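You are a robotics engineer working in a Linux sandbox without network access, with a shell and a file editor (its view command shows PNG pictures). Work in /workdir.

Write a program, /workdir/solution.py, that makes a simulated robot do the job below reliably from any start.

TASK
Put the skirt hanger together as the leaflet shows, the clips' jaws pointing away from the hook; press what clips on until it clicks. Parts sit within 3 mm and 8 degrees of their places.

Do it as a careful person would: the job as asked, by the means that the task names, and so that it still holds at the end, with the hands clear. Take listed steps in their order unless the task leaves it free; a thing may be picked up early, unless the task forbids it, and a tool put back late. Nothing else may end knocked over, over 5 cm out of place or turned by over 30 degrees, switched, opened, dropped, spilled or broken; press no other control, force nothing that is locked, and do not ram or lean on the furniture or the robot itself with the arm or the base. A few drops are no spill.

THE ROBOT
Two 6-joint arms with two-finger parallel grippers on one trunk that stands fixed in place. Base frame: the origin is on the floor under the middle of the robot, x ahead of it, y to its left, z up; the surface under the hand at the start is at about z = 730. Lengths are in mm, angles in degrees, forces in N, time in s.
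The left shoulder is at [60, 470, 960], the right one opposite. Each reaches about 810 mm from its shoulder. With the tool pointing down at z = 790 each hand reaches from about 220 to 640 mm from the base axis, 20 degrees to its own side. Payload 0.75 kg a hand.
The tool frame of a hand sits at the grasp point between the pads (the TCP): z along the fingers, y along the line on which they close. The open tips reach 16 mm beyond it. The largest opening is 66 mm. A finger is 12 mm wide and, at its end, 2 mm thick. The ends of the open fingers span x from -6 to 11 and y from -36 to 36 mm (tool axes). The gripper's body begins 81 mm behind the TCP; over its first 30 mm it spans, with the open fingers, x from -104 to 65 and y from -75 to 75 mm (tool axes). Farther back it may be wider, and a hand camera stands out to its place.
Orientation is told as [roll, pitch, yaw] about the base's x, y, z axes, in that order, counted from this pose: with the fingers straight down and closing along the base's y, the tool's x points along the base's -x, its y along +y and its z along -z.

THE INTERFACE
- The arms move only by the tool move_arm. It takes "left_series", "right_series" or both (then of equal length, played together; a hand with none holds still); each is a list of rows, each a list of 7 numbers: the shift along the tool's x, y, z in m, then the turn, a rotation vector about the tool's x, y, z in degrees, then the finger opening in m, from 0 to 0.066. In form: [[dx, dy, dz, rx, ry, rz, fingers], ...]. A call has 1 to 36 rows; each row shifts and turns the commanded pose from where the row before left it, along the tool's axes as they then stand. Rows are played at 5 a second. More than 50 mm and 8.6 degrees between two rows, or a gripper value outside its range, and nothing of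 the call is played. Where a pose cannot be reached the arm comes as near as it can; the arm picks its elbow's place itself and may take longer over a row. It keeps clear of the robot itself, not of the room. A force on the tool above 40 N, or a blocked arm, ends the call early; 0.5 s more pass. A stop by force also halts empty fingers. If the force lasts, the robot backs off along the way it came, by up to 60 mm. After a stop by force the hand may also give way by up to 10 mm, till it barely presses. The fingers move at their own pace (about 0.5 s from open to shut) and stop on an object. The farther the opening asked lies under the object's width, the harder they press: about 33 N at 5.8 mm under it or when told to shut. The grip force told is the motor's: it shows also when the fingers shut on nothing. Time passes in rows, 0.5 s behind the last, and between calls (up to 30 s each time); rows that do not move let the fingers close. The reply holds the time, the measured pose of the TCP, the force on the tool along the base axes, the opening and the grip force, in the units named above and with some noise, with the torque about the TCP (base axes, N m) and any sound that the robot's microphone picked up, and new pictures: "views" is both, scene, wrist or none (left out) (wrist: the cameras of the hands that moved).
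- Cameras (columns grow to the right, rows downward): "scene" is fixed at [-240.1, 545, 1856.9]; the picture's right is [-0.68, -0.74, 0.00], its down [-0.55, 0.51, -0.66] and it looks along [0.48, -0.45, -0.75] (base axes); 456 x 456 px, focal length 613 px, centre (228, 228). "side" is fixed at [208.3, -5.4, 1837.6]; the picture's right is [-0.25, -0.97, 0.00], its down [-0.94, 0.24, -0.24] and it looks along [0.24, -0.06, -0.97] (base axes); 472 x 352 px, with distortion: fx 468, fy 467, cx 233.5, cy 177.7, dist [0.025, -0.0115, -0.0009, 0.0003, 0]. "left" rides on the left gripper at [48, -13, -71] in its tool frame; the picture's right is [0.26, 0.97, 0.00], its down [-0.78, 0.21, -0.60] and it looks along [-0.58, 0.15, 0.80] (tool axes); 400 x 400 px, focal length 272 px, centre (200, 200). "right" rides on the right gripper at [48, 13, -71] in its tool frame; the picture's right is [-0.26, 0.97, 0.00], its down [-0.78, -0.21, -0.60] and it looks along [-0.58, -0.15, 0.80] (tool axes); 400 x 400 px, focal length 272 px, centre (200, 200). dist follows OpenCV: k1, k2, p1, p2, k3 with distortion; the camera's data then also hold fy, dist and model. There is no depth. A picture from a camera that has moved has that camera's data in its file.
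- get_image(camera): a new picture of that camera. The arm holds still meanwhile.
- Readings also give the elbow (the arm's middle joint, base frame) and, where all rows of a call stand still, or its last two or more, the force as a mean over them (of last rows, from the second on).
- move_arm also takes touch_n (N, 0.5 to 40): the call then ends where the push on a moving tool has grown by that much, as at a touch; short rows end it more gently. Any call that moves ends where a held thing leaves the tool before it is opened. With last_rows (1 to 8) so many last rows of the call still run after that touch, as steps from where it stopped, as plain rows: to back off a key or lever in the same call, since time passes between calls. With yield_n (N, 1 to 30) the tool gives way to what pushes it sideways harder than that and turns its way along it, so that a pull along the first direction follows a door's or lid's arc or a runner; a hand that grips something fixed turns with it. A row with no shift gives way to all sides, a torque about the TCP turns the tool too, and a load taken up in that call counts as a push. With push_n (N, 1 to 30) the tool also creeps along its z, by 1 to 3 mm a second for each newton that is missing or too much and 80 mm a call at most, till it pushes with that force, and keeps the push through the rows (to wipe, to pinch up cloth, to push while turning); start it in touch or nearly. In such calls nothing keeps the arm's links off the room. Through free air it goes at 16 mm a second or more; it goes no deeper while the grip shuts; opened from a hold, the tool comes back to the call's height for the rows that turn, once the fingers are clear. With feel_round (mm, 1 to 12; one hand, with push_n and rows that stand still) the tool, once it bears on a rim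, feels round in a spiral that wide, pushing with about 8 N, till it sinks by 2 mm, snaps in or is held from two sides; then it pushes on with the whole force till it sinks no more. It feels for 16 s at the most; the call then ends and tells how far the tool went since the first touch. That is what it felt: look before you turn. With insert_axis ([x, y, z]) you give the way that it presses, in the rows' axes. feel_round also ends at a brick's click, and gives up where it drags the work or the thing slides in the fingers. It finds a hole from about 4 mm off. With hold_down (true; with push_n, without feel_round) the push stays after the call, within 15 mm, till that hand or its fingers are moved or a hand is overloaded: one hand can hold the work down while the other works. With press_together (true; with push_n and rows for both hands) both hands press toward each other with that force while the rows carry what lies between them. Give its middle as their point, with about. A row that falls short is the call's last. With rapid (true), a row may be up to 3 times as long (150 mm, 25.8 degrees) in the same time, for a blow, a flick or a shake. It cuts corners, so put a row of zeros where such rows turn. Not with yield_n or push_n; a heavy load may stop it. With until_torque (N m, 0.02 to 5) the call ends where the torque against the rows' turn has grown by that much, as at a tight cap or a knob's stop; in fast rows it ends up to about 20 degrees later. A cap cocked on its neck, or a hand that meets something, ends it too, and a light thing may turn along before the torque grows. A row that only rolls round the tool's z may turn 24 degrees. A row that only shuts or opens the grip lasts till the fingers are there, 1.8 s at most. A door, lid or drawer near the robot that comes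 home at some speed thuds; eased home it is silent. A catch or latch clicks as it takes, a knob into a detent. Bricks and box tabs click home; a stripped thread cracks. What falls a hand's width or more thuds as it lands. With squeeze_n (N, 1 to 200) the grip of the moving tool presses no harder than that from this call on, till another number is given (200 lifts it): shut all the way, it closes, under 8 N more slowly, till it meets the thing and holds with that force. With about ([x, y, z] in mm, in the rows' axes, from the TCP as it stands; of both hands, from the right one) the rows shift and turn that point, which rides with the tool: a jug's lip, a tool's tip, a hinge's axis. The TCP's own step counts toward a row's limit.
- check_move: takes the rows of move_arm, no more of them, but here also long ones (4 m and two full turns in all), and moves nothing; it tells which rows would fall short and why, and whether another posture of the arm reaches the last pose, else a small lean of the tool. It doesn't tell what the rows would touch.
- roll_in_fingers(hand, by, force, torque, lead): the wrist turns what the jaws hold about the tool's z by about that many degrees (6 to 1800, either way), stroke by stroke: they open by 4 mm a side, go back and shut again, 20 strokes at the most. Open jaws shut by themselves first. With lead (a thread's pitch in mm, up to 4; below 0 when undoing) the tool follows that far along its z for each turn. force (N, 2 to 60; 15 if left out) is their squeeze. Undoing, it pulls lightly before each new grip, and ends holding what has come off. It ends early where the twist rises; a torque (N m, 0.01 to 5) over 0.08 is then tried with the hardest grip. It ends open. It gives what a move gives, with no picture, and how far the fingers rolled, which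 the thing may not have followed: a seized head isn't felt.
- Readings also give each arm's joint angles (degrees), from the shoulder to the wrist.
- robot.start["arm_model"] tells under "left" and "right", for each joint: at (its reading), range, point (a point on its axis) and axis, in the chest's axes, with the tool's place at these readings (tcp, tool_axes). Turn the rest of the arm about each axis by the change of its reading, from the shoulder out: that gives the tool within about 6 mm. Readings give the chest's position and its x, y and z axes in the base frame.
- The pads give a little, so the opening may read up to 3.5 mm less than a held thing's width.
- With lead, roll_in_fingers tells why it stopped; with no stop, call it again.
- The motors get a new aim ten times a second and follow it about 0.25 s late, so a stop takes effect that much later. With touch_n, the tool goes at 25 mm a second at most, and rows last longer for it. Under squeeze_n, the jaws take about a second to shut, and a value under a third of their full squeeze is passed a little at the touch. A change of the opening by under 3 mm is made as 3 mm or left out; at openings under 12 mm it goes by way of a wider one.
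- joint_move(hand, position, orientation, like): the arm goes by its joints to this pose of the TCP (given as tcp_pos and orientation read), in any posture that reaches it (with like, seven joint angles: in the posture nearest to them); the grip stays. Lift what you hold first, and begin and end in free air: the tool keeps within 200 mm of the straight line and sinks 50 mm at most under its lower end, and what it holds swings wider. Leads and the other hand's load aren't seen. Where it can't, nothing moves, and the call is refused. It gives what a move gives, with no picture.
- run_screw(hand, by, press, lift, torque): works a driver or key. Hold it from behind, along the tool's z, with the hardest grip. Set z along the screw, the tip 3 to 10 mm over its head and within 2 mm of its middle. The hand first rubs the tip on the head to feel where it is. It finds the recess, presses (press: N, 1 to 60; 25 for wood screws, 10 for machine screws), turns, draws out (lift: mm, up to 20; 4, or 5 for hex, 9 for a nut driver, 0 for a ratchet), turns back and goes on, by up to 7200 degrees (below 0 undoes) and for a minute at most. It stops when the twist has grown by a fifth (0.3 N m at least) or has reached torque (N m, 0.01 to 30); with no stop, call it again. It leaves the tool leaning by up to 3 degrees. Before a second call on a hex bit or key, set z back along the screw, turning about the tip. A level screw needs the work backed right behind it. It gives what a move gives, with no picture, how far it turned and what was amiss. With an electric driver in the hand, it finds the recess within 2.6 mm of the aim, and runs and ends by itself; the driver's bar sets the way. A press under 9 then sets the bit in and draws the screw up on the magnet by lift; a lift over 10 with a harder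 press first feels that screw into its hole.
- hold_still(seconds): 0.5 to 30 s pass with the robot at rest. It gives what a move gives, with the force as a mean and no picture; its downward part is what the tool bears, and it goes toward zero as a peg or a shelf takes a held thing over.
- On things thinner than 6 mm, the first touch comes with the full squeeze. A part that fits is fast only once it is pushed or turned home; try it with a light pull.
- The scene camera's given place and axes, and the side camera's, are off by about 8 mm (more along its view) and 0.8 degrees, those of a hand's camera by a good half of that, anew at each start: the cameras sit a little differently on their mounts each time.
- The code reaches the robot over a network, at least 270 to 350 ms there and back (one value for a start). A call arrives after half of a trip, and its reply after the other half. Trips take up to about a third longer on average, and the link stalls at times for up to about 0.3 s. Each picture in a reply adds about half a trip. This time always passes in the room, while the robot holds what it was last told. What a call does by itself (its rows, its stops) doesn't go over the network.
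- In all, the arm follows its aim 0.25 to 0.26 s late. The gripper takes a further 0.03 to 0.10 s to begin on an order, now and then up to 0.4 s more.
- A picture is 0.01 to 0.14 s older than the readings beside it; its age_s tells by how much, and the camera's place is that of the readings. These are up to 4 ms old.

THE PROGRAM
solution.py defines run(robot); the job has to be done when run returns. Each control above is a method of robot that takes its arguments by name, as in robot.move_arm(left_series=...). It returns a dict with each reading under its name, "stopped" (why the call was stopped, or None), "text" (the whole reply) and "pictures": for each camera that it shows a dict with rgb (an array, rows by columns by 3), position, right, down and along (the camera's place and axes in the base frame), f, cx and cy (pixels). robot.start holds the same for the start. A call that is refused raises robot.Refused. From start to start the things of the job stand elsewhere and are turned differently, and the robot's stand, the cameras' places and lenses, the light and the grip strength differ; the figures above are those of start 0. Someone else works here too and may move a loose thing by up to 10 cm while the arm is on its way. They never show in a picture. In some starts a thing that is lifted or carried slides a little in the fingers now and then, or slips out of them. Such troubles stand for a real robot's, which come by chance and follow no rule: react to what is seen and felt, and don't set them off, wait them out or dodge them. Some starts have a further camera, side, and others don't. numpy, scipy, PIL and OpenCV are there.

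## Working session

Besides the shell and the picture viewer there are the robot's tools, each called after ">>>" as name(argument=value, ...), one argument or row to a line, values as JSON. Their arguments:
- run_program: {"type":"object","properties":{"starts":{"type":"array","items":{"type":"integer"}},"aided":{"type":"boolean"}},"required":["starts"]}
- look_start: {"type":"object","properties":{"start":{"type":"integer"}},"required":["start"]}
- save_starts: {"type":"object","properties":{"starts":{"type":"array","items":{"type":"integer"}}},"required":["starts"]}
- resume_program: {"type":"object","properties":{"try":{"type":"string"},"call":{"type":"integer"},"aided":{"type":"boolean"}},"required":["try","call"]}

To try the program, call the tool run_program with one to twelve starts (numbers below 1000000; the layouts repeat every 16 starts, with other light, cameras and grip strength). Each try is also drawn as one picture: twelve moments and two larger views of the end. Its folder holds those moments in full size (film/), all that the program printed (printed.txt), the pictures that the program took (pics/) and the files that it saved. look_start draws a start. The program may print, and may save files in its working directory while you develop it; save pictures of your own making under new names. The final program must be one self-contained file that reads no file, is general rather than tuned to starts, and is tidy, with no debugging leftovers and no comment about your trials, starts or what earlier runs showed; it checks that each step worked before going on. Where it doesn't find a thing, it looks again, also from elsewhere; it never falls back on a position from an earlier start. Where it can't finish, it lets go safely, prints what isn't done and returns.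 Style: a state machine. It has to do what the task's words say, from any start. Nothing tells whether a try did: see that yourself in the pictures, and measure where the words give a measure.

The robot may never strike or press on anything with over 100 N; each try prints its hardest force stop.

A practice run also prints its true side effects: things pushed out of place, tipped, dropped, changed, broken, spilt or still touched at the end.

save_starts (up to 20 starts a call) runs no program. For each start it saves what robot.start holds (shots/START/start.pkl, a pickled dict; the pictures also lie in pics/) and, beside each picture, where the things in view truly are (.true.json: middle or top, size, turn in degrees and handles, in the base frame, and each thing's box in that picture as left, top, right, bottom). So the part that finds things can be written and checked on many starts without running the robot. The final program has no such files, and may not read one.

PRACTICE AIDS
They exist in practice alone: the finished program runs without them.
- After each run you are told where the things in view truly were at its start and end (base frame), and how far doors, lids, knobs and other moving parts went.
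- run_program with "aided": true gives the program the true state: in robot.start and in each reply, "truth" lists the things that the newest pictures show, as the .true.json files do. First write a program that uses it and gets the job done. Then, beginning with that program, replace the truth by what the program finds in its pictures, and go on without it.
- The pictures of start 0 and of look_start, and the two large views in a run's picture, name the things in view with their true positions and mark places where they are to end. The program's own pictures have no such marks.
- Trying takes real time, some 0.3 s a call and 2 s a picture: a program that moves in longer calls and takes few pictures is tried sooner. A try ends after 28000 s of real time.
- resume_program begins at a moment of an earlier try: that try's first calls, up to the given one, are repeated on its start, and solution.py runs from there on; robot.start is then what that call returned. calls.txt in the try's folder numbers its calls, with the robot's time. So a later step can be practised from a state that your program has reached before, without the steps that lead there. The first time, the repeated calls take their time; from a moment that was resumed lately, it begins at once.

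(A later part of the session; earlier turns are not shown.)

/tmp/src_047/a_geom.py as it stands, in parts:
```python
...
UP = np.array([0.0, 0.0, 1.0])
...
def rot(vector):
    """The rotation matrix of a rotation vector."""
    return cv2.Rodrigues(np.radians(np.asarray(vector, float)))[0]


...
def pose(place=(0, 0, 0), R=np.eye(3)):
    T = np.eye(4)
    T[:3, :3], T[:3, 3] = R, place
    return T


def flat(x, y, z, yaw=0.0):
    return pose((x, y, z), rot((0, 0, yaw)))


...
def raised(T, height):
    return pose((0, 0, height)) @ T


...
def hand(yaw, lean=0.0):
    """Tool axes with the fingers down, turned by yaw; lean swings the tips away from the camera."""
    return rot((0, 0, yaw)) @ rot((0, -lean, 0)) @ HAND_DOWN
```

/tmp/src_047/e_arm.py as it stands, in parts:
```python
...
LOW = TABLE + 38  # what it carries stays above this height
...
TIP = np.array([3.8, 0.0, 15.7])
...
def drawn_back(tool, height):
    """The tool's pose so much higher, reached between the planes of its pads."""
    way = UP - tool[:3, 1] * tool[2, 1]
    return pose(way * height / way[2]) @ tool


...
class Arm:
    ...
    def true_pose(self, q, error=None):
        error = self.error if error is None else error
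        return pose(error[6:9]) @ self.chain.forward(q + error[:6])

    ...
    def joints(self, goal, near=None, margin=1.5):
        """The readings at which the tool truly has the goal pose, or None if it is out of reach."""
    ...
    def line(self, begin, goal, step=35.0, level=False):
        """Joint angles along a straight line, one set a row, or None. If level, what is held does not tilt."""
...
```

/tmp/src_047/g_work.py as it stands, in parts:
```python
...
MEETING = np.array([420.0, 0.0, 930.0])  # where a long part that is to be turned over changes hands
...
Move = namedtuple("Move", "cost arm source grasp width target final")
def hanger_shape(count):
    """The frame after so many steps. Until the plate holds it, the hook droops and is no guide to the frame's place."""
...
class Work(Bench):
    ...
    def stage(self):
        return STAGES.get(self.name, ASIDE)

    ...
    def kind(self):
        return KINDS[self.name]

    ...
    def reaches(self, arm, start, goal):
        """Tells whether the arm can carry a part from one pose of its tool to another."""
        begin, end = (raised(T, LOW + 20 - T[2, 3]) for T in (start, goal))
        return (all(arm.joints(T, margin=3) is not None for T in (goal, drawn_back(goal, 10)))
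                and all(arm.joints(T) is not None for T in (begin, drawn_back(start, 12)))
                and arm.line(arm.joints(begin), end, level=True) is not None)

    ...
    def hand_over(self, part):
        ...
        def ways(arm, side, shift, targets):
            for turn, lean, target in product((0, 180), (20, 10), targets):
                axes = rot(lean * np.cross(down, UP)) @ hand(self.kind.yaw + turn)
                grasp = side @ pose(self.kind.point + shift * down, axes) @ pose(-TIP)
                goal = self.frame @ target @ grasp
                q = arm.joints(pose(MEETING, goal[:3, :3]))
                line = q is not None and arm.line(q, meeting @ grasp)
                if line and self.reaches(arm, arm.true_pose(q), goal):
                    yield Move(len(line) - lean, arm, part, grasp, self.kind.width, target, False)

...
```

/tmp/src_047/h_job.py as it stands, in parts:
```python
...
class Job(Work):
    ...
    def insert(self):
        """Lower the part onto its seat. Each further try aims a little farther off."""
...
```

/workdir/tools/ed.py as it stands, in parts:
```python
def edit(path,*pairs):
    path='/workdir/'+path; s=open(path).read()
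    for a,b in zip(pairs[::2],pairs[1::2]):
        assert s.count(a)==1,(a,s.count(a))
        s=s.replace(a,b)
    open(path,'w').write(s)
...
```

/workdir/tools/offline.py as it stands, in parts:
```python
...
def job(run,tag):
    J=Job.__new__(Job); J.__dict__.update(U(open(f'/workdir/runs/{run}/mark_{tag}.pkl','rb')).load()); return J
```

```bash
cd /workdir && cat src/h_job.py
```

```text
# ---------------------------------------------------------------------------- the job


class Job(Work):
    """The state machine: each state is a method that returns the next one."""
    PATIENCE = 200  # states for one step

    def __init__(self, robot):
        super().__init__(robot)
        self.checkpoint = self.set_up  # where the work goes on after a setback
        self.resume = self.touch_table  # where it goes on after the frame has been brought back
        self.lane = self.home = self.area = None
        self.part, self.leads = None, []  # where the next part is thought to lie, and where else it may
        self.passing = None  # how it is to change hands, if it has to be turned over
        self.astray = self.fell = self.located = self.studied = False
        self.effort = self.looks = self.tries = self.presses = self.pushes = 0

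    def run(self):
        state = self.set_up
        while state:
            log("STATE", state.__name__, STEPS[self.done % len(STEPS)][0])
            self.effort += 1
            try:
                state = self.give_up() if self.effort > self.PATIENCE else state()
            except (Setback, self.robot.Refused):
                log("SETBACK", WHERE())
                state = self.recover

    # ------------------------------------------------------------------------ getting ready

    def set_up(self):
        """Calibrate the arms in turn, until both have seen the frame in one place."""
        lays = {}
        for arm in self.arms:
            arm.resume()
        for arm in (self.right, self.left) * 3:
            if arm in lays and self.tie(arm, lays[arm]):
                self.checkpoint, self.effort = self.map_table, 0
                return self.map_table
            if not self.locate(arm, 2 if arm in lays else 6):
                break
            lays[arm] = len(self.lays) - 1
        self.effort += 80
        return self.set_up

    def map_table(self):
        """Find the trays and the parts, and a place between the trays where both arms reach the frame."""
        right, left = self.survey(self.right, -430), self.survey(self.left, 240)
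        trays = [plan.layer(GREEN, TRAY) > 0.5 for plan in (right, left)]
        right_ys, left_ys = (Plan.Y[tray.sum(1) > 40, 0] for tray in trays)
        if not (len(right_ys) and len(left_ys)):
            self.effort += 80
            return self.map_table
        far = Plan.X[0, trays[0].sum(0) > 40].max()
        self.lane = (right_ys.max() + left_ys.min()) / 2
        self.home = flat(370, np.clip(-110, right_ys.max() + 175, left_ys.min() - 168), TABLE, -90)
        self.area = ((Plan.Y > right_ys.min() - 100) & (Plan.Y < left_ys.max() + 100)
                     & (Plan.X < far + np.where(Plan.Y < right_ys.max(), 70, 10)))
        for arm, ys in ((self.right, right_ys), (self.left, left_ys)):
            arm.berth, arm.wall, arm.leaflet = ys.mean(), right_ys.min() - 165, (far + 15, right_ys.max() + 20)
        log("trays", right_ys[[0, -1]], left_ys[[0, -1]], far)
        for name, kind in KINDS.items():
            count = sum(n == name for n, _ in STEPS)
            known = lookalikes(self.lying, kind.stuff)
            found = (left if name in STAGES else right).spot(SHAPES[name], kind.stuff, kind.lying, kind.top,
                                                             kind.period, count, self.area, known)
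            self.loose[name] = sorted((T for score, T in found if score > 0.3), key=lambda T: -apart(T, self.home))
            log(name, [(round(float(s), 2), P(T)) for s, T in found])
        self.checkpoint, self.effort = self.find_frame, 0
        return self.bring_frame

    def find_frame(self):
        """Look for the frame all over the table, with a hand that is free."""
        free = [arm for arm in self.arms if not arm.laden]
        self.located = self.locate(self.right if self.right in free and self.effort < 100 else free[0], 2)
        self.effort += 6 if self.located else 80
        return self.bring_frame if self.located else self.find_frame

    def bring_frame(self):
        """Drag the frame to its place, unless the held part's target is still in reach."""
        laden = self.right.laden or self.left.laden
        if laden and self.reaches(self.arm, self.arm.tool, self.target @ self.move.grasp):
            return self.carry
        if self.off_home() > (10 if laden or self.drags else 20):
            return self.bring_frame if self.drag_frame(self.frame_way(self.home, self.lane)) else self.find_frame
        self.drags = 0
        return self.carry if laden else self.resume

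    def off_home(self):
        """How far the frame is from its place, in mm or in half degrees."""
        return max(apart(self.frame, self.home), 2 * abs(wrap(yaw_of(self.frame) - yaw_of(self.home))))

    def touch_table(self):
        """Feel how high the table is for each hand."""
        for arm in self.arms:
            self.other(arm).park()
            point = act(self.frame, (-70 * arm.side, 0, 0))
            arm.opening = OPEN
            arm.travel(arm.over(point, arm.bearing(point), 90), look=True)
            if not self.see_frame(arm, (3, 3, 2, 0.5, 0.5, 1)):
                return self.find_frame
            for x, y in ((-95, -40), (-40, 30)):
                self.sound(arm, act(levelled(self.frame, TABLE), (x * arm.side, y, 0)))
            log("error", arm.error)
        self.checkpoint, self.located, self.effort = self.search, False, 0
        mark(self, "ready")
        return self.choose

    # ------------------------------------------------------------------------ taking a part

    def choose(self):
        """Decide which part is next. One that has gone astray comes first, since it may be in the way."""
        if self.done == len(STEPS):
            return self.finish
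        if self.off_home() > (40 if self.astray else 20):
            self.resume = self.search if self.astray else self.choose
            return self.bring_frame
        loose, grasp = self.loose[self.name], pinch(self.kind.point, self.kind.yaw)
        if loose and not self.leads and not self.astray:
            loose[:] = sorted(loose, key=lambda T: min(5, self.room(T @ grasp, self.kind.width)))
            self.leads = [loose.pop()]
        if not self.leads:
            return self.search
        self.part, self.studied, self.passing = self.leads.pop(), False, None
        return self.inspect

    def search(self):
        """Look for the part: first around where it was last, then over each third of the table."""
        kind, rounds = self.kind, self.looks % 4
        self.looks += 1
        self.astray &= rounds < 3
        if rounds == 0 and self.part is not None:
            plan = self.look_around(self.nearest(self.part), [self.part[:3, 3]] * 3, 190, 0)
        else:
            sides = [(self.right, -430), (self.right, -160), (self.left, 240)]
            plan = self.survey(*sides[::-1 if self.name in STAGES else 1][rounds - 1])
            self.effort += 8
        known = lookalikes(self.placed + self.lying, kind.stuff)
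        found = plan.spot(self.shape, kind.stuff, TRAY + 3, kind.top, kind.period, 3, self.area, known)
        self.leads = [T for score, T in found[::-1] if score > max(0.4 if self.looks < 5 else 0.25, 0.7 * found[0][0])]
        log("found", [(round(float(s), 2), P(T)) for s, T in found])
        return self.choose

    def inspect(self):
        """Find the exact pose of a part that lies flat, and decide which hand takes it and how."""
        others = [(self.hanger, self.frame)]
        for look in range(3):
            move = self.route(self.part) if tilt_of(self.part) < 5 else None
            if not move:
                break
            arm, guess = move.arm, move.source
            log("move", arm.name, move.cost, P(move.source), P(move.grasp), move.final)
            self.other(arm).park()
            arm.opening = OPEN
            arm.travel(self.lookout(arm, raised(levelled(guess, guess[2, 3]) @ move.grasp, 32)), look=True)
            view = arm.view()
            fit = self.fit_lying([view], guess, 16, others)
            log("inspect", fit.share, fit.seen, P(fit.pose), TRUE(self.name, fit.pose))
            if fit.share < (0.55 if self.studied else 0.68) or fit.seen < 30 or not self.lies_flat(fit.pose):
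                break
            self.note(view, self.flatten(view, fit.pose, others))
            room, change = self.room(self.part @ move.grasp, move.width), untwist(inv(guess) @ fit.pose)
            log("level", P(self.part), room, len(self.rim))
            if self.is_seated():
                return self.recheck
            if np.linalg.norm(change[:2]) < 6 and np.linalg.norm(change[3:]) < 20 and (look or room > 3):
                self.move = move
                cramped = room < 3 and not self.is_staged(self.part)
                return self.approach if cramped or self.fumbles % 3 == 2 else self.pick
        return self.study

    def study(self):
        """Find the part's pose, however it lies, by looking at it from several sides."""
        arm, again, self.studied = self.nearest(self.part), self.studied, True
        arm.opening = OPEN
        points = act(self.part, np.outer((-0.7, 0, 0.7), (*self.kind.span, 0)) + self.kind.point)
        views = self.look_around(arm, points[np.argsort(-points[:, 1])], 75, 18).views
        if not views:
            return self.choose
        fit = self.fit_lying(views, self.part, 120, [(self.hanger, self.frame)])
        log("study", len(views), fit.share, fit.seen, P(fit.pose), TRUE(self.name, fit.pose))
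        if fit.share < 0.55 or fit.seen < 30:
            return self.choose
        moved = apart(fit.pose, self.part)
        self.note(views[-1], fit.pose)
        if self.is_seated():
            return self.recheck
        if again or not self.lies_flat(fit.pose) and moved < 25:
            return self.approach
        return self.inspect

    def note(self, view, part):
        """Take note of where the part has been seen."""
        self.part, self.looks = part, 0
        self.loose[self.name] = [T for T in self.loose[self.name] if apart(T, part) > 10]
        self.find_rim(view, part)

    def is_seated(self):
        """Tells whether the part lies on its seat, and pushing it home has not been tried in vain."""
        return self.pushes < 3 and self.miss(self.part)[0] < 2.5 and tilt_of(self.part) < 20

    def recheck(self):
        self.move = self.route(self.frame @ self.seat)
        return self.check if self.move else self.find_frame

    def approach(self):
        """Get ready to turn over or lay aside a part that cannot go straight to its seat."""
        if self.name in STAGES and tilt_of(self.part) > 165 and self.is_staged(self.part):
            self.passing = self.hand_over(self.part)
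        move = self.passing[0] if self.passing else self.rescue(self.part)
        log("RESCUE", move and (move.arm.name, round(move.cost), P(move.source @ move.grasp), move.width,
                                P(move.target), P(move.target @ move.grasp)))
        if not move:
            return self.choose
        self.move, self.part = move, move.source
        self.other(move.arm).park()
        move.arm.opening = OPEN
        move.arm.travel(raised(move.source @ move.grasp, 35))
        return self.pick

    def pick(self):
        """Take the part, and note how it sits in the fingers."""
        arm, grasp, width = self.arm, self.move.grasp, self.move.width
        goal = self.part @ grasp
        bottom, top = self.shape.heights(self.part)
        play = np.clip(self.room(goal, width) - 1.5, 3.5, 7.5) + 3.5 * abs(goal[2, 1])
        arm.opening = min(OPEN, width + 2 * play)
        arm.go(raised(goal, 25), step=20)
        self.fumbles += 1
        arm.descend(goal, min(20, top - act(goal, TIP)[2] + 3))
        log("at", untwist(inv(goal) @ arm.tool), arm.force, arm.opening)
        arm.grip(0, look=True)
        log("grip", arm.width, arm.force)
        if self.name == "bar" and width == self.kind.width and arm.grips(self.kind.top):  # it is on edge
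            self.part, self.passing = raised(self.part @ self.roll(90), (width - self.kind.top) / 2), None
            self.move = self.move._replace(grasp=inv(self.part) @ goal, width=self.kind.top, final=False)
            log("ON EDGE")
        if not arm.grips(self.move.width):
            log("WIDTH", arm.width)
            return self.recover
        share = self.note_grip(self.part)
        if self.move.final and self.name == "clip":
            if self.fit_held(self.appears @ flat(0, 1.8, 0, 180), 2).share > share:
                log("FLIPPED")
                return self.recover
        self.leads, self.astray = [], False
        self.fumbles = self.tries = self.looks = self.presses = self.pushes = 0
        self.left.heard = self.right.heard = ""
        arm.hang = arm.tool[2, 3] - bottom + (6 if tilt_of(self.part) > 20 else 0)
        return self.lift

    def lift(self):
        """Lift the part. If it is caught on the hanger and takes that along, put it down again."""
        arm, start = self.arm, self.arm.tool
        on_seat = self.miss(self.part)[0] < 15 or not self.move.final and apart(self.part, self.frame) < 170
        arm.lift(25, look=on_seat)
        if on_seat and self.frame_is_gone(arm, [(self.shape, arm.tool @ self.held)]):
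            log("CAUGHT")
            arm.go(start, step=4, free=False)
            self.let_go(12)
            self.resume, self.fumbles, self.astray = self.search, 1, True
            return self.find_frame
        return self.pass_on if self.passing else self.carry

    def pass_on(self):
        """Hold the part on end, and let the other hand take it from its other side."""
        giver, (_, move, meeting) = self.arm, self.passing
        giver.travel(pose(MEETING, giver.tool[:3, :3]))
        giver.go(meeting @ self.move.grasp, level=False, look=True)
        if not self.holding():
            return self.dropped
        self.see_held()
        taker, part = move.arm, giver.tool @ self.held
        taker.opening = move.width + 30
        taker.go(part @ move.grasp @ pose(-40 * UP), look=True)
        fit = taker.view().fit(self.shape, part, (4, 4, 4, 1.5, 1.5, 1.5), pose(MEETING))
        log("offered", fit.share, fit.seen, untwist(inv(part) @ fit.pose))
        if fit.share < 0.55:
            return self.swing_back
        taker.settle(fit.pose @ move.grasp @ pose(2 * UP), 1.5)
        taker.grip(0)
        log("taken", taker.width, taker.force, giver.force)
        if taker.grips(move.width):
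            self.move, taker.hang, giver.hang = move, giver.hang, None
            self.note_grip(fit.pose)
        return self.swing_back

    def swing_back(self):
        """Draw the empty hand off the part that is held on end, and hold that level again."""
        free = self.other(self.arm)
        free.grip(OPEN)
        if apart(free.tool, self.arm.tool) < 120:
            free.go(free.tool @ pose(-60 * UP), step=15)
        free.park()
        self.arm.go(pose(MEETING, (self.target @ self.move.grasp)[:3, :3]), level=False)
        return self.carry

    # ------------------------------------------------------------------------ putting it in its place

    def carry(self):
        """Bring the part near its place, and look at both."""
        arm, expected = self.arm, self.target
        if not self.reaches(arm, arm.tool, self.over_target(0)):
            return self.set_aside
        self.other(arm).park()
        goal = self.lookout(arm, self.over_target(self.hover()), self.kind.aside)
        if apart(arm.tool, self.over_target(0)) < 20:
            arm.go(goal, step=12, look=True, free=False)
        else:
            arm.travel(goal, look=True)
        if not self.holding():
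            return self.dropped
        seen, located, self.located = self.see_held(), self.located, False
        others = [(self.shape, arm.tool @ self.held)]
        if self.frame_is_gone(arm, others) and not located:
            return self.find_frame
        if apart(expected, self.target) > 12:
            return self.carry
        if not self.move.final:
            return self.lay_down
        if self.name not in ("clip", "marker"):
            others += [(SHAPES[name], T) for name, T in self.placed]
            self.see_frame(arm, (1, 1, 0.1, 0.07, 0.07, 0.4), pose(act(arm.tool, (30, 0, 40))), others, SHAPES["frame"])
        return self.insert if seen else self.set_aside

    def set_aside(self):
        """Choose a place where the held part can be laid down and taken anew."""
        part = self.arm.tool @ self.held
        move = self.easiest(self.asides(self.arm, part, inv(self.held), self.move.width, 0, list(self.rests(part))))
        self.move = move or self.move._replace(target=inv(self.frame) @ levelled(part, LOW - 15), final=False)
        return self.carry if move else self.lay_down

    def lay_down(self):
        arm = self.arm
        arm.go(self.over_target(max(15, self.hover())))
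        arm.settle(self.over_target(15), 2)
        arm.go(self.over_target(-1), step=4, free=False)
        log("laid", self.standing())
        up = np.eye(3)[np.abs(self.target[2, :3]).argmax()]
        centre = self.target @ pose(self.shape.centre)
        fallen = pose(centre[:3, 3], rot(righting(centre, up * np.sign(centre[2, :3]))) @ centre[:3, :3])
        fallen = fallen @ pose(-self.shape.centre)
        self.part = raised(fallen, self.shape.heights(self.target)[0] - self.shape.heights(fallen)[0])
        if self.is_upside_down():
            self.part = self.part @ self.roll(180)
        self.leads, self.astray, self.layings = [self.part], True, self.layings + 1
        self.let_go(12)
        return self.choose

    def insert(self):
        """Lower the part onto its seat. Each further try aims a little farther off."""
        arm, kind = self.arm, self.kind
        spread = min(1.3, 0.25 * max(0, self.tries - 1))
        offset = flat(*self.random.normal(size=2) * spread, 0, self.random.normal() * 0.25 * spread)
        arm.go(self.over_target(self.hover(), offset), step=20)
        for _ in range(6):
            arm.go(self.over_target(kind.rim + 4, offset), step=6)
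            miss = self.standing() - untwist(offset)
            if np.hypot(miss[0], miss[1]) + max(kind.span) * np.radians(abs(miss[5])) < 0.9:
                break
        log("hover", self.standing(), HOVER(self))
        arm.go(self.over_target(max(-2, kind.rim - 6), offset), step=1.5, free=False)
        log("probe", self.standing(), arm.force)
        limit = kind.on + min(1.5, 0.3 * self.tries)
        if self.standing()[2] < max(kind.rim - 2, limit + 2):
            arm.go(self.over_target(-2, offset), step=2, free=False)
            log("down", self.standing(), arm.force)
        return self.press if self.standing()[2] < limit else self.retry

    def press(self):
        """Press the part home and let go of it, unless it still stands too high or has yet to click."""
        self.part, self.astray = self.target, True
        for _ in range(2 * (self.name == "marker")):
            if abs(self.standing()[1]) > 0.7:
                self.arm.go(self.over_target(self.standing()[2] + 0.5), free=False)
                log("slid", self.standing(), self.arm.force)
        self.presses += 1
        self.press_on(min(30, 18 + 6 * self.presses) if self.kind.clicks else 6)
        if not self.clicked() and (self.standing()[2] > self.kind.on or self.kind.clicks and self.presses < 3):
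            return self.retry
        log("IN", self.name, self.tries)
        self.let_go(7)
        return self.check

    def retry(self):
        """Lift the part off what it has missed."""
        self.tries += 1
        self.arm.lift(self.hover() - self.standing()[2], look=True)
        if not self.holding():
            return self.dropped
        return self.set_aside if self.tries >= 10 or self.is_upside_down() else self.carry

    def is_upside_down(self):
        """A strip looks the same from both sides, but one that has fallen over does not click."""
        return self.name == "strip" and self.fell and self.presses >= 2

    def push_home(self):
        """Press on the part with the tips of the shut fingers."""
        arm = self.arm
        self.pushes += 1
        goal = self.target @ pose((0, self.kind.middle, self.kind.top), self.move.grasp[:3, :3]) @ pose(-TIP)
        arm.opening = 0
        arm.go(raised(goal, 20))
        arm.settle(raised(goal, 6), 1.2)
        arm.go(goal, step=2, free=False)
        self.press_on(min(30, 18 + 6 * self.pushes) if self.kind.clicks else 9)
        arm.lift(20)
        arm.opening = OPEN
        return self.check

    def press_on(self, limit):
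        """Press ever harder, until it clicks or the force has reached the limit."""
        arm, command = self.arm, self.arm.command
        for _ in range(round(limit / 6)):
            if not self.clicked():
                arm.bear_down(6)
                log("press", self.standing(), arm.force)
        arm.play([command])

    def let_go(self, play):
        arm = self.arm
        arm.hang = None
        arm.grip(arm.width + play)
        arm.lift(20 + 15 * abs(arm.tool[2, 1]))
        arm.opening = OPEN

    def check(self):
        """See that the part is on its seat, and that it has clicked if it clips on."""
        arm, located, self.located = self.arm, self.located, False
        self.other(arm).park()
        goal = self.lookout(arm, raised(self.target @ self.move.grasp, 32))
        (arm.go if apart(arm.tool, self.target) < 60 else arm.travel)(goal, look=True)
        if self.frame_is_gone(arm, [(self.shape, self.target)]) and not located:
            self.resume = self.check
            return self.find_frame
        fit = self.fit_lying([arm.view()], self.target, 0 if self.clicked() else 30)
        log("CHECK", self.name, fit.share, untwist(inv(self.target) @ fit.pose), TRUE(self.name, self.target))
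        beside, above = self.miss(fit.pose)
        in_place = fit.share > 0.55 and beside < 3.5
        if not self.clicked() and (self.kind.clicks or not in_place or above > 2 + self.kind.rim / 2):
            self.part, self.astray = self.target, True
            self.pushes += 3 * (not in_place)
            return self.push_home if self.pushes < 3 else self.search
        self.done += 1
        self.hanger = hanger_shape(self.done)
        self.part, self.leads, self.astray, self.fell = None, [], False, False
        self.effort = self.looks = self.pushes = self.layings = 0
        self.left.heard = self.right.heard = ""
        mark(self, self.done)
        return self.choose

    # ------------------------------------------------------------------------ setbacks and the end

    def dropped(self):
        """The fingers have lost the part."""
        log("DROPPED", P(self.arm.tool @ self.held))
        self.part, self.astray, self.fell = levelled(self.arm.tool @ self.held, TRAY), True, True
        self.let_go(self.move.width + 10)
        return self.check if self.move.final and apart(self.part, self.target) < 10 else self.search

    def recover(self):
        """Get the hands clear after a stop or a bad grasp, and go on from what they hold."""
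        for arm in self.arms:
            if not arm.laden and arm.tool[2, 3] < CLEAR - 20:
                self.astray = self.move is not None
                arm.grip(arm.width + 8)
                arm.lift(30)
            if not arm.laden:
                arm.opening = OPEN
        if not (self.left.laden or self.right.laden):
            return self.check if self.clicked() and self.move and self.move.final else self.checkpoint
        self.arm.grip(0)
        if not self.holding():
            return self.dropped
        if self.arm.tool[2, 3] > MEETING[2] - 50 and self.passing:
            return self.swing_back
        self.arm.lift(max(5, LOW + self.arm.hang - self.arm.tool[2, 3]))
        return self.bring_frame

    def give_up(self):
        """Put down what is held, and tell what is left to do."""
        print("Not done:", ", ".join(name for name, _ in STEPS[self.done:]) or "moving the hands away")
        for arm in self.arms:
            with suppress(Setback, self.robot.Refused):
                if arm.laden:
                    arm.go(raised(arm.tool, TABLE + arm.hang - arm.tool[2, 3]), step=5, free=False, touch_n=8)
            with suppress(Setback, self.robot.Refused):
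                arm.hang = None
                arm.grip(arm.width + 15)
                arm.park()

    def finish(self):
        self.checkpoint = self.finish
        for arm in self.arms:
            arm.park()
        print("The hanger is assembled.")


def run(robot):
    Job(robot).run()
```

```bash
cd /workdir && cat tools/_m.py; echo ------; cat tools/_m2.py; echo -----; cat tools/offline.py; cat src/e_arm.py | sed -n 1,200p
```

```text
from offline import *
np.set_printoptions(precision=0)
def P(T): return '(%.1f %.1f %.1f y%.1f t%.1f)'%(*T[:3,3],yaw_of(T),tilt_of(T))
import time
for run in ('044_start169','044_start168','044_start166'):
  for tag in '1','3':
    J=job(run,tag); J.hanger=hanger_shape(J.done)
    for spin in (0,180):
        part=J.frame@J.stage@flat(0,0,0,spin)@J.roll(180); t=time.time()
        p=J.hand_over(part)
        if not p: print(run,tag,None); continue
        a,b,M=p
        print(run,J.name,'%.1fs'%(time.time()-t),a.arm.name,a.cost,b.cost,a.arm.joints(part@a.grasp),a.arm.joints(M@a.grasp),b.arm.joints(M@b.grasp),b.arm.joints(J.frame@b.target@b.grasp))
------
from offline import *
np.set_printoptions(precision=0)
for tag in '3',:
    self=J=job('044_start166',tag); J.hanger=hanger_shape(J.done)
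    for arm in J.arms:
      for down in (J.long_axis,-J.long_axis):
        for turn in (0,180):
            axes = np.c_[-UP, (0, arm.side, 0), (arm.side, 0, 0)] @ np.array([down, UP, np.cross(down, UP)]); meeting=pose(MEETING,axes)
            grasp=pose(self.kind.point -20 * down, rot(20 * np.cross(down, UP)) @ hand(self.kind.yaw + turn)) @ pose(-TIP)
            for spin in (0,180):
                goal=J.frame@J.stage@flat(0,0,0,spin)@grasp
                q=arm.joints(pose(MEETING,goal[:3,:3])); line=q is not None and arm.line(q,meeting@grasp)
                if spin==0: print(J.name,arm.name,down,turn,goal[:3,2].round(1).tolist(),arm.joints(goal),q,arm.joints(meeting@grasp),line and len(line), q is not None and J.reaches(arm,arm.true_pose(q),goal))
-----
import sys,pickle,types
sys.path.insert(0,'/workdir/tools')
import lib
from see import *
class Fake:
    class Refused(Exception): pass
class U(pickle.Unpickler):
    def persistent_load(s,k): return Fake() if k=='robot' else None if k=='plan' else getattr(lib,k)
lib.log=lambda *a:None
def job(run,tag):
    J=Job.__new__(Job); J.__dict__.update(U(open(f'/workdir/runs/{run}/mark_{tag}.pkl','rb')).load()); return J
# ---------------------------------------------------------------------------- arms

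JOINTS = [0, 1, 3, 4, 5, 6]
OPEN = 66.0
CLEAR = TABLE + 75  # the empty hand travels at this height
LOW = TABLE + 38  # what it carries stays above this height
TRUNK_FRONT = 184.0
HAND_HULL = np.array([(65, 0, -90), (12, 77, -90), (12, -77, -90), (-14, 77, -90), (-14, -77, -90), (-104, 20, -105),
                      (-104, -20, -105), (0, 45, 0), (0, -45, 0)])
TIP = np.array([3.8, 0.0, 15.7])


def pinch(point, yaw, lean=0.0):
    """The tool's pose that brings the middle of the fingers' ends to a point."""
    return pose(point, hand(yaw, lean)) @ pose(-TIP)


def drawn_back(tool, height):
    """The tool's pose so much higher, reached between the planes of its pads."""
    way = UP - tool[:3, 1] * tool[2, 1]
    return pose(way * height / way[2]) @ tool


def euler(angles):
    return rot((0, 0, angles[2])) @ rot((0, angles[1], 0)) @ rot((angles[0], 0, 0)) @ HAND_DOWN


def euler_of(R):
    R = R @ HAND_DOWN
    return np.degrees([np.arctan2(R[2, 1], R[2, 2]), -np.arcsin(R[2, 0]), np.arctan2(R[1, 0], R[0, 0])])


class Chain:
    """An arm's kinematics as its motors read it."""

    def __init__(self, model, chest):
        self.at, self.limits = np.array(model["at"])[JOINTS], np.array(model["range"])[JOINTS]
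        self.points = act(chest, np.array(model["point"])[JOINTS])
        self.axes = unit(np.array(model["axis"])[JOINTS]) @ chest[:3, :3].T
        u, _, v = np.linalg.svd(np.array(model["tool_axes"]).T)
        self.tool = chest @ pose(model["tcp"], u @ v)

    def forward(self, q, jacobian=False):
        """The tool's pose, and how it shifts (mm) and turns (degrees) per degree of each joint."""
        R, t, points, axes = np.eye(3), np.zeros(3), [], []
        for point, axis, angle in zip(self.points, self.axes, q - self.at):
            points.append(R @ point + t)
            axes.append(R @ axis)
            turn = rot(axes[-1] * angle)
            R, t = turn @ R, turn @ (t - points[-1]) + points[-1]
        T = pose(t, R) @ self.tool
        if not jacobian:
            return T
        return T, np.vstack([np.radians(np.cross(axes, T[:3, 3] - points)).T, np.transpose(axes)])

    def inverse(self, goal, q):
        """Joint angles near q that give the goal, or None."""
        scale = np.array([1, 1, 1, 3.5, 3.5, 3.5])
        for _ in range(25):
            T, J = self.forward(q, True)
            miss = np.r_[goal[:3, 3] - T[:3, 3], rotvec(goal[:3, :3] @ T[:3, :3].T)] * scale
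            if np.linalg.norm(miss) < 0.02:
                return q
            J = J * scale[:, None]
            step = np.linalg.solve(J.T @ J + 0.003 * np.eye(6), J.T @ miss)
            q = q + step * min(1, 25 / np.abs(step).max())
        return None

    def solve(self, goal):
        """Joint angles for the goal with the elbow up and the wrist unflipped, or None."""
        wrist = act(goal, (0, 0, -200)) - self.points[1]
        distance, across = np.linalg.norm(wrist), np.linalg.norm(wrist[:2])
        if not 230 < distance < 592:
            return None
        bend = np.degrees(np.arccos(distance / 606))
        slope = np.degrees(np.arctan2(wrist[2], across))
        bearing = np.degrees(np.arctan2(wrist[1], wrist[0]))
        q = np.array([bearing * self.axes[0, 2], 78.7 - slope - bend, 11.3 + 2 * bend, 0, 90 + slope - bend, 0])
        rest = rotvec(self.forward(q)[:3, :3].T @ goal[:3, :3])[2]
        q[5] = rest * np.sign(self.axes[5] @ self.tool[:3, 2])
        q = self.inverse(goal, q)
        if q is not None:
            q[5] = wrap(q[5])
        return q

    def margin(self, q):
        """Degrees to the nearest joint limit, to a straight elbow or to a straight wrist."""
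        return min((q - self.limits[:, 0]).min(), (self.limits[:, 1] - q).min(), q[2] - 33, q[4] - 8)


class Setback(Exception):
    """A move was stopped, or is out of reach."""


class Arm:
    """An arm that is commanded in true poses: it makes up for its readings' errors and for its joints' friction."""
    SLACK = np.array([0.27, 0.12, 0.22, 0.12, 0.1, 0.3])  # degrees of friction in an unloaded joint
    SAG = np.array([(0, 0, 0, 0, 0, 0), (0, 3.1, -0.9, 0, -1.6, 0), (0, 0, 1.8, 0, -1.3, 0), (0, 0, 0, 3, 0, 0),
                    (0, 0, 0, 0, 1.4, 0), (0, 0, 0, 0, 0, 0)])  # degrees per metre of the tool's levers
    GRAIN = np.array([0.04, 0.06, 0.08, 0.2, 0.2, 0.2])
    STIFFNESS = np.array([0.75, 4.0, 3.4, 0.18, 0.65, 0.18])  # N m per degree

    def __init__(self, robot, name):
        self.robot, self.name, start = robot, name, robot.start
        self.side = 1 if name == "left" else -1
        self.chain = Chain(start["arm_model"][name], pose(start["chest position"], np.array(start["chest axes"]).T))
        self.error = np.zeros(13)
        self.drawn_mount = pose((48, -12.7 * self.side, -71.1),
                                rot((-31.18, -24.0, 72.42) if name == "left" else (-25.7, -33.39, 100.81)))
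        self.mount, self.mount_fits = self.drawn_mount, []
        self.white = table_white(start["pictures"][name]["rgb"])
        self.opening, self.hang, self.heard = OPEN, None, ""
        self.berth, self.wall, self.leaflet = 380.0 * self.side, -np.inf, (np.inf, 0.0)
        self.more_sag, self.more_slack = np.zeros(6), np.zeros(6)
        self.read(start)
        self.command, self.commanded = self.q, self.measured

    def read(self, reply):
        self.reply = reply
        self.measured = pose(reply[self.name + "_tcp_pos"], euler(reply[self.name + "_orientation"]))
        q = np.array(reply[self.name + "_joint angles"])[JOINTS]
        exact = self.chain.inverse(self.measured, q)
        self.q = q if exact is None else exact
        self.width = reply[self.name + "_grip_width"]
        self.force = np.array(reply[self.name + "_ft_force"])
        self.heard += str(reply.get("heard", ""))

    def true_pose(self, q, error=None):
        error = self.error if error is None else error
        return pose(error[6:9]) @ self.chain.forward(q + error[:6])

    def camera_pose(self, q, error=None):
        error = self.error if error is None else error
        slide = unit(self.mount[:3, 3] - TIP) * error[12]
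        return self.true_pose(q, error) @ pose(slide, rot(error[9:12])) @ self.mount

    @property
    def tool(self):
        return self.true_pose(self.q)

    @property
    def laden(self):
        return self.hang is not None

    def collides(self, tool, margin):
        """Tells whether the hand would meet the table, the wall on the right or the leaning leaflet."""
        x, y, z = act(tool, HAND_HULL).T
        return (z[:-2].min() < TABLE + 21 + margin or y.min() < self.wall + margin
                or ((x - 0.47 * (z - TABLE) > self.leaflet[0] - margin) & (y > self.leaflet[1])).any())

    def joints(self, goal, near=None, margin=1.5):
        """The readings at which the tool truly has the goal pose, or None if it is out of reach."""
        if self.collides(goal, 2 * margin):
            return None
        goal = pose(-self.error[6:9]) @ goal
        q = self.chain.solve(goal) if near is None else self.chain.inverse(goal, near + self.error[:6])
        if q is None or self.chain.margin(q - self.error[:6]) < margin:
            return None
        q = q - self.error[:6]
        x, _, z = act(self.chain.forward(q), HAND_HULL).T
        return None if ((z < 930) & (x < TRUNK_FRONT + 2 * margin)).any() else q

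    def line(self, begin, goal, step=35.0, level=False):
        """Joint angles along a straight line, one set a row, or None. If level, what is held does not tilt."""
        end = self.joints(goal)
        if end is None:
            return None
        origin = self.true_pose(begin)
        turn = np.abs(end - begin)[[0, 3, 4, 5]].sum()
        count = int(max(np.linalg.norm((goal - origin)[:3, 3]) / step, turn / 7.5)) + 1
        parts = np.arange(1, count + 1) / count
        axes = [self.true_pose(begin + f * (end - begin))[:3, :3] for f in parts]
        if level:
            swing = sum(yaw_of(b @ a.T) for a, b in zip([origin[:3, :3]] + axes, axes))
            swing += wrap(yaw_of(goal @ inv(origin)) - swing)
            rest = rotvec(origin[:3, :3].T @ rot(-UP * swing) @ goal[:3, :3])
            axes = [rot(UP * swing * f) @ origin[:3, :3] @ rot(rest * f) for f in parts]
        line = [begin]
        for f, R in zip(parts, axes):
            near = line[-1] if level else begin + f * (end - begin)
            q = self.joints(pose(origin[:3, 3] + f * (goal - origin)[:3, 3], R), near, 0)
            strays = q is None or np.abs(q - near).max() > 20
            if strays and level:
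                return None
            line.append(near if strays else q)
        return line[1:]

    def levers(self, q):
        """Each joint's lever, in metres, for a weight at the tool."""
        return -np.degrees(self.chain.forward(q, True)[1][2]) / 1000

    def aim(self, q, sense):
        """The command that brings the joints to q in a sense. Sag and friction both grow with the load."""
        sag = self.SAG @ self.levers(q)
        return q - sag - self.more_sag + sense * (self.SLACK + 0.5 * np.abs(sag) + self.more_slack)

    def aims(self, path):
        """The commands that make the joints follow a path despite their friction, and each joint's last sense."""
        aims, q, aim, sense = [], self.q, self.command, np.zeros(6)
        for goal in path:
```

```bash
cd /workdir && sed -n 200,363p src/e_arm.py; python3 tools/_m.py; python3 tools/_m2.py
```

```text
        for goal in path:
            moves = np.abs(goal - q) > self.GRAIN
            sense = np.where(moves, np.sign(goal - q), sense)
            aim = np.where(sense == 0, aim, self.aim(goal, sense))
            q = np.where(moves, goal, q)
            aims.append(aim)
        return aims, sense

    def play(self, aims, rest=1, look=False, **options):
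        """Send joint commands as rows, and then rest rows that stand still."""
        commands = [self.command]
        for aim in aims:
            q = commands[-1]
            step = untwist(inv(self.chain.forward(q)) @ self.chain.forward(aim))
            parts = int(max(np.linalg.norm(step[:3]) / 45, np.linalg.norm(step[3:]) / 8)) + 1
            commands += [q + (aim - q) * (k + 1) / parts for k in range(parts)]
        commands = commands[1:] + commands[-1:] * rest
        while commands:
            batch, commands = commands[:36], commands[36:]
            self.send(batch, **options, **({"views": "wrist"} if look and not commands else {}))

    def send(self, commands, **options):
        """One call. The robot rounds each row, so the next one makes up for that."""
        rows, T = [], self.commanded
        for q in commands:
            step = untwist(inv(T) @ self.chain.forward(q))
            shift, turn = step[:3].round(1), step[3:].round(2)
            rows.append([*(shift / 1000).tolist(), *turn.tolist(), self.opening / 1000])
            T = T @ pose(shift, rot(turn))
        self.read(self.robot.move_arm(**{self.name + "_series": rows}, **options))
        self.command, self.commanded = commands[-1], T
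        if self.reply["stopped"] or any("out of reach" in key for key in self.reply):
            self.resume()
            raise Setback

    def resume(self):
        """Command the arm to where it is, so that its command is known."""
        aim = self.aim(self.q, 0)
        T = self.chain.forward(aim)
        position, angles = T[:3, 3].round(1), euler_of(T[:3, :3]).round(1)
        self.read(self.robot.joint_move(hand=self.name, position=position.tolist(), orientation=angles.tolist(),
                                        like=np.insert(aim, 2, 0).tolist()))
        self.command, self.commanded = aim, pose(position, euler(angles))

    def go(self, *goals, step=35.0, free=True, level=True, **options):
        """Go through the goals. In free air, what the joints fall short by tells how they sag and rub."""
        path = [self.q]
        for goal in goals:
            line = self.line(path[-1], goal, step, level and self.laden)
            if line is None:
                raise Setback
            path += line
        aims, sense = self.aims(path[1:])
        self.play(aims, **options)
        if free:
            miss = np.clip(self.q - path[-1], -1, 1) * np.abs(sense)
            self.more_sag = 0.9 * self.more_sag + 0.5 * miss
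            self.more_slack = 0.7 * self.more_slack - 0.2 * sense * miss

    def is_at(self, goal, within):
        return np.linalg.norm((self.tool - goal)[:3, 3] * (1, 1, 0.8)) < within

    def settle(self, goal, within):
        """Go to a goal in free air, and again while the hand has come to rest too far off it."""
        for _ in range(3):
            self.go(goal, step=8)
            if self.is_at(goal, within):
                break

    def descend(self, goal, height):
        """Come down to the goal from so high above it."""
        for _ in range(3):
            self.settle(drawn_back(goal, height), 1.5)
            self.go(goal, step=6, free=False)
            if self.is_at(goal, 2):
                break
        if self.tool[2, 3] > goal[2, 3] + 3:
            raise Setback

    def in_reach(self, goal):
        """The goal, shifted toward the middle of the arm's reach as far as it has to be."""
        inward = unit((np.array([450, 350 * self.side, 0]) - goal[:3, 3]) * (1, 0.3, 0))
        goals = (pose(inward * shift) @ goal for shift in (0, 3, 7, 12, 20, 35, 60))
        return next((T for T in goals if self.joints(T) is not None), goal)

    def lift(self, height, **options):
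        """Draw the hand up, and once more if it has stayed too low."""
        rise = raised if self.laden else drawn_back
        start, goal = (self.in_reach(rise(self.tool, h)) for h in (min(11, height / 2), height))
        self.go(start, goal, step=6, **options)
        if self.tool[2, 3] < goal[2, 3] - 3:
            self.go(goal, step=6, **options)

    def bear_down(self, force):
        """Press straight down by so many newtons more, or less."""
        push, steps = self.levers(self.q) * force / self.STIFFNESS, int(abs(force) / 3) + 1
        self.play([self.command + push * (k + 1) / steps for k in range(steps)], 2)

    def grip(self, opening, **options):
        self.opening = float(np.clip(opening, 0, OPEN))
        self.play([], rest=3, **options)

    def grips(self, width):
        return width - 3.5 < self.width < width + 1.2

    def travel(self, goal, **options):
        """Go to the goal by a way that stays above everything on the table."""
        if goal is None:
            raise Setback
        here, level = self.tool, LOW + self.hang if self.laden else CLEAR
        stops = [self.in_reach(raised(T, level - T[2, 3])) for T in (here, goal) if T[2, 3] < level - 2]
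        self.go(*(stops if apart(here, goal) > 15 else []), goal, **options)

    def park(self):
        """Make way for the other arm."""
        goal = pose((300, 380 * self.side, 930), hand(-20 * self.side))
        if self.laden:
            goal = pose((380, self.berth, LOW + self.hang + 3), self.tool[:3, :3])
        if apart(self.tool, goal) > 25:
            self.travel(goal)

    def over(self, point, yaw, height, lean=0.0):
        """A pose in reach that points the fingers at a place from some way off, as upright as may be."""
        across = unit(np.cross(point - self.chain.points[1], UP))
        for tilt in (0, 10, 20, 30, -10, 40):
            R = rot(across * tilt) @ hand(yaw, lean)
            T = pose(point - R[:, 2] * height, R)
            if self.joints(T) is not None and self.joints(raised(T, max(0, CLEAR - T[2, 3]))) is not None:
                return T
        return None

    def bearing(self, point):
        """The yaw at which the hand is not twisted when it is over a point."""
        return np.degrees(np.arctan2(*(point - self.chain.points[1])[1::-1]))

    def look(self):
        self.play([], look=True)

    def picture(self):
        if self.name not in self.reply.get("pictures", {}):
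            self.look()
        return self.reply["pictures"][self.name]

    def view(self):
        """What the hand's camera sees now."""
        view = View(self.picture(), self.camera_pose(self.q), self.white)
        view.mask_fingers(self.tool, self.width)
        return view

    def find_mount(self):
        """Find how the camera sits on the hand, from the open fingers in its picture."""
        view, fingers = View(self.picture(), np.eye(4), self.white), finger_shape(self.width)

        def fit_from(shift):
            return view.fit(fingers, pose(shift) @ inv(self.drawn_mount), (3.2, 3.2, 6, 0.35, 0.35, 0.35), np.eye(4))

        fit = max((fit_from(UP * z) for z in (0, -12, 12)), key=lambda f: f.share)
        for _ in range(2):
            fit = max(fit_from((fit.pose @ self.drawn_mount)[:3, 3]), fit, key=lambda f: f.share)
        if fit.share > 0.75:
            self.mount_fits.append(untwist(fit.pose @ self.drawn_mount))
            self.mount = self.drawn_mount @ inv(twist(np.median(self.mount_fits, axis=0)))


044_start169 bar 1.2s left 9 9 [ 64.  62.  48.   8.  53. -29.] [38. 35. 95. 94. 50. 58.] [36. 30. 94. 93. 50. 58.] [ 48.  32. 112.  34.  26. -74.]
044_start169 bar 1.1s left 9 9 [ 64.  62.  48.   8.  53. -29.] [38. 35. 95. 94. 50. 58.] [36. 30. 94. 93. 50. 58.] [ 48.  32. 112.  34.  26. -74.]
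044_start169 strip 0.3s left 3 2 [ 63.  48.  76. -27.  50.  80.] [38. 35. 95. 94. 50. 58.] [36. 30. 95. 93. 50. 58.] [ 67.  51.  70. -22.  54.  76.]
044_start169 strip 0.4s left 3 2 [ 64.  48.  77. -28.  49. -99.] [  39.   34.   95.   93.   50. -121.] [36. 30. 95. 93. 50. 58.] [ 67.  51.  70. -22.  54.  76.]
044_start168 bar 1.1s right 9 10 [ 48.  32. 110.  34.  25. -62.] [ 35.  34.  97. 100.  49.  57.] [38. 30. 95. 94. 45. 64.] [ 63.  58.  56.  13.  46. -32.]
044_start168 bar 1.1s right 9 10 [ 48.  32. 110.  34.  25. -62.] [ 35.  34.  97. 100.  49.  57.] [38. 30. 95. 94. 45. 64.] [ 63.  58.  56.  13.  46. -32.]
044_start168 strip 0.6s left 3 2 [ 63.  51.  69. -21.  49.  77.] [38. 35. 95. 99. 46. 57.] [34. 28. 97. 96. 49. 64.] [ 65.  47.  77. -21.  51.  86.]
044_start168 strip 0.6s left 3 2 [  64.   51.   70.  -22.   49. -102.] [  39.   34.   94.   98.   45. -121.] [  35.   28.   97.   94.   49. -114.] [ 65.  47.  77. -21.  50. -93.]
044_start166 bar 1.1s right 10 8 [ 49.  31. 113.  38.  25. -76.] [ 35.  33.  98. 101.  48.  55.] [36. 30. 94. 96. 50. 64.] [ 64.  56.  60.  11.  45. -19.]
044_start166 bar 1.2s right 10 8 [ 49.  31. 113.  38.  25. -76.] [ 35.  33.  98. 101.  48.  55.] [36. 30. 94. 96. 50. 64.] [ 64.  56.  60.  11.  45. -19.]
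044_start166 3 None
044_start166 3 None
strip left [0. 1. 0.] 0 [0.3, 0.1, -0.9] [ 70.  49.  74. -20.  57.  94.] [ 58.  50.  38. -15.  86.  69.] [36. 30. 94. 96. 50. 63.] 24 False
strip left [0. 1. 0.] 180 [0.3, 0.1, -0.9] None [  58.   50.   38.  -15.   86. -110.] [  36.   29.   94.   95.   50. -115.] 23 False
strip left [-0. -1. -0.] 0 [-0.3, -0.1, -0.9] [51. 63. 45. 21. 83. 59.] None [  36.   29.   94.   95.   50. -115.] False False
strip left [-0. -1. -0.] 180 [-0.3, -0.1, -0.9] [  52.   62.   47.   21.   82. -121.] None [36. 30. 94. 96. 50. 63.] False False
strip right [0. 1. 0.] 0 [0.3, 0.1, -0.9] [ 69.  41.  89. -22.  41.  81.] [ 56.  39.  58. -12.  69.  54.] [34. 28. 98. 96. 48. 62.] 22 True
strip right [0. 1. 0.] 180 [0.3, 0.1, -0.9] None [  56.   39.   58.  -12.   69. -126.] [  35.   27.   98.   95.   48. -116.] 22 False
strip right [-0. -1. -0.] 0 [-0.3, -0.1, -0.9] [53. 66. 40. 17. 88. 45.] None [  35.   27.   98.   95.   48. -116.] False False
strip right [-0. -1. -0.] 180 [-0.3, -0.1, -0.9] [  53.   64.   43.   17.   86. -135.] None [34. 28. 98. 96. 48. 62.] False False
```

```bash
cd /workdir && python3 - <<'E'
import sys; sys.path.insert(0,'tools')
from ed import *
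edit('src/g_work.py','begin, end = (raised(T, LOW + 20 - T[2, 3]) for T in (start, goal))','begin, end = (raised(T, max(0, LOW + 20 - T[2, 3])) for T in (start, goal))')
E
tools/build.sh && python3 tools/_m.py
```

```text
044_start169 bar 1.1s left 9 9 [ 64.  62.  48.   8.  53. -29.] [38. 35. 95. 94. 50. 58.] [36. 30. 94. 93. 50. 58.] [ 48.  32. 112.  34.  26. -74.]
044_start169 bar 1.0s left 9 9 [ 64.  62.  48.   8.  53. -29.] [38. 35. 95. 94. 50. 58.] [36. 30. 94. 93. 50. 58.] [ 48.  32. 112.  34.  26. -74.]
044_start169 strip 0.4s left 3 2 [ 63.  48.  76. -27.  50.  80.] [38. 35. 95. 94. 50. 58.] [36. 30. 95. 93. 50. 58.] [ 67.  51.  70. -22.  54.  76.]
044_start169 strip 0.4s left 3 2 [ 64.  48.  77. -28.  49. -99.] [  39.   34.   95.   93.   50. -121.] [36. 30. 95. 93. 50. 58.] [ 67.  51.  70. -22.  54.  76.]
044_start168 bar 1.1s right 9 10 [ 48.  32. 110.  34.  25. -62.] [ 35.  34.  97. 100.  49.  57.] [38. 30. 95. 94. 45. 64.] [ 63.  58.  56.  13.  46. -32.]
044_start168 bar 1.2s right 9 10 [ 48.  32. 110.  34.  25. -62.] [ 35.  34.  97. 100.  49.  57.] [38. 30. 95. 94. 45. 64.] [ 63.  58.  56.  13.  46. -32.]
044_start168 strip 0.6s left 3 2 [ 63.  51.  69. -21.  49.  77.] [38. 35. 95. 99. 46. 57.] [34. 28. 97. 96. 49. 64.] [ 65.  47.  77. -21.  51.  86.]
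044_start168 strip 0.6s left 3 2 [  64.   51.   70.  -22.   49. -102.] [  39.   34.   94.   98.   45. -121.] [  35.   28.   97.   94.   49. -114.] [ 65.  47.  77. -21.  50. -93.]
044_start166 bar 1.1s right 10 8 [ 49.  31. 113.  38.  25. -76.] [ 35.  33.  98. 101.  48.  55.] [36. 30. 94. 96. 50. 64.] [ 64.  56.  60.  11.  45. -19.]
044_start166 bar 1.1s right 10 8 [ 49.  31. 113.  38.  25. -76.] [ 35.  33.  98. 101.  48.  55.] [36. 30. 94. 96. 50. 64.] [ 64.  56.  60.  11.  45. -19.]
044_start166 3 None
044_start166 3 None
```

```bash
cd /workdir && cat > tools/_m3.py <<'E'
from offline import *
np.set_printoptions(precision=0)
self=J=job('044_start166','3'); J.hanger=hanger_shape(J.done)
arm=J.left; down=J.long_axis
print(J.frame.round(1), J.stage.round(1))
for lean in (30,20,10,0):
  for turn in (0,180):
    grasp=pose(self.kind.point -20 * down, rot(lean * np.cross(down, UP)) @ hand(self.kind.yaw + turn)) @ pose(-TIP)
    for spin in (0,180):
        goal=J.frame@J.stage@flat(0,0,0,spin)@grasp
        q=arm.joints(pose(MEETING,goal[:3,:3]))
        if q is None: print(lean,turn,spin,'q none', arm.joints(goal)); continue
        start=arm.true_pose(q)
        end=raised(goal,LOW+20-goal[2,3])
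        print(lean,turn,spin,q,arm.joints(goal,margin=3),arm.joints(drawn_back(goal,10),margin=3),arm.joints(drawn_back(start,12)),arm.joints(end),arm.line(q,end,level=True) is not None)
E
python3 tools/_m3.py
```

```text
[[   0.    1.    0.  357.]
 [  -1.    0.    0. -106.]
 [   0.   -0.    1.  730.]
 [   0.    0.    0.    1.]] [[   1.    0.    0. -111.]
 [   0.    1.    0.  -24.]
 [   0.    0.    1.   13.]
 [   0.    0.    0.    1.]]
30 0 0 [ 61.  46.  48. -25.  78.  76.] [ 74.  49.  76. -33.  58. 106.] [ 74.  48.  76. -32.  59. 105.] [ 61.  46.  46. -25.  80.  75.] [ 74.  46.  76. -32.  60. 104.] True
30 0 180 q none None
30 180 0 [  61.   46.   48.  -26.   78. -104.] None None [  61.   46.   46.  -25.   80. -105.] None False
30 180 180 q none None
20 0 0 [ 58.  50.  38. -15.  86.  69.] [ 70.  49.  74. -20.  57.  94.] [ 70.  47.  74. -20.  58.  94.] None [ 70.  46.  74. -20.  60.  93.] True
20 0 180 q none [  52.   62.   47.   21.   82. -121.]
20 180 0 [  58.   50.   38.  -15.   86. -110.] None None None None False
20 180 180 q none [51. 63. 45. 21. 83. 59.]
10 0 0 q none [66. 49. 72. -8. 59. 83.]
10 0 180 q none [  55.   57.   56.   13.   73. -117.]
10 180 0 q none None
10 180 180 q none [55. 57. 54. 13. 74. 63.]
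0 0 0 q none [62. 51. 67.  4. 63. 73.]
0 0 180 q none [  59.   53.   63.    3.   65. -110.]
0 180 0 q none [  63.   50.   68.    3.   62. -106.]
0 180 180 q none [58. 53. 62.  4. 66. 69.]
```

```bash
cd /workdir && python3 - <<'E'
import sys; sys.path.insert(0,'tools')
from ed import *
edit('src/g_work.py','product((0, 180), (20, 10), targets)','product((0, 180), (10, 20, 30), targets)','Move(len(line) - lean, arm','Move(len(line) + abs(lean - 20), arm')
E
tools/build.sh && python3 tools/_m.py; rm -rf /tmp/src_048; cp -r src /tmp/src_048
```

```text
044_start169 bar 1.6s left 29 29 [ 64.  62.  48.   8.  53. -29.] [38. 35. 95. 94. 50. 58.] [36. 30. 94. 93. 50. 58.] [ 48.  32. 112.  34.  26. -74.]
044_start169 bar 1.6s left 29 29 [ 64.  62.  48.   8.  53. -29.] [38. 35. 95. 94. 50. 58.] [36. 30. 94. 93. 50. 58.] [ 48.  32. 112.  34.  26. -74.]
044_start169 strip 0.7s left 23 22 [ 63.  48.  76. -27.  50.  80.] [38. 35. 95. 94. 50. 58.] [36. 30. 95. 93. 50. 58.] [ 67.  51.  70. -22.  54.  76.]
044_start169 strip 0.7s left 23 22 [ 64.  48.  77. -28.  49. -99.] [  39.   34.   95.   93.   50. -121.] [36. 30. 95. 93. 50. 58.] [ 67.  51.  70. -22.  54.  76.]
044_start168 bar 1.6s right 29 30 [ 48.  32. 110.  34.  25. -62.] [ 35.  34.  97. 100.  49.  57.] [38. 30. 95. 94. 45. 64.] [ 63.  58.  56.  13.  46. -32.]
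044_start168 bar 1.6s right 29 30 [ 48.  32. 110.  34.  25. -62.] [ 35.  34.  97. 100.  49.  57.] [38. 30. 95. 94. 45. 64.] [ 63.  58.  56.  13.  46. -32.]
044_start168 strip 0.9s left 23 22 [ 63.  51.  69. -21.  49.  77.] [38. 35. 95. 99. 46. 57.] [34. 28. 97. 96. 49. 64.] [ 65.  47.  77. -21.  51.  86.]
044_start168 strip 0.9s left 23 22 [  64.   51.   70.  -22.   49. -102.] [  39.   34.   94.   98.   45. -121.] [  35.   28.   97.   94.   49. -114.] [ 65.  47.  77. -21.  50. -93.]
044_start166 bar 1.7s right 30 28 [ 49.  31. 113.  38.  25. -76.] [ 35.  33.  98. 101.  48.  55.] [36. 30. 94. 96. 50. 64.] [ 64.  56.  60.  11.  45. -19.]
044_start166 bar 1.7s right 30 28 [ 49.  31. 113.  38.  25. -76.] [ 35.  33.  98. 101.  48.  55.] [36. 30. 94. 96. 50. 64.] [ 64.  56.  60.  11.  45. -19.]
044_start166 strip 0.9s right 21 32 [ 65.  45.  82. -20.  43.  75.] [ 35.  33.  98. 101.  48.  55.] [37. 28. 90. 78. 46. 81.] [ 74.  49.  76. -33.  58. 106.]
044_start166 strip 0.9s right 21 32 [  66.   44.   84.  -21.   42. -104.] [  36.   32.   97.  100.   48. -123.] [37. 28. 90. 78. 46. 81.] [ 74.  49.  76. -33.  58. 106.]
```

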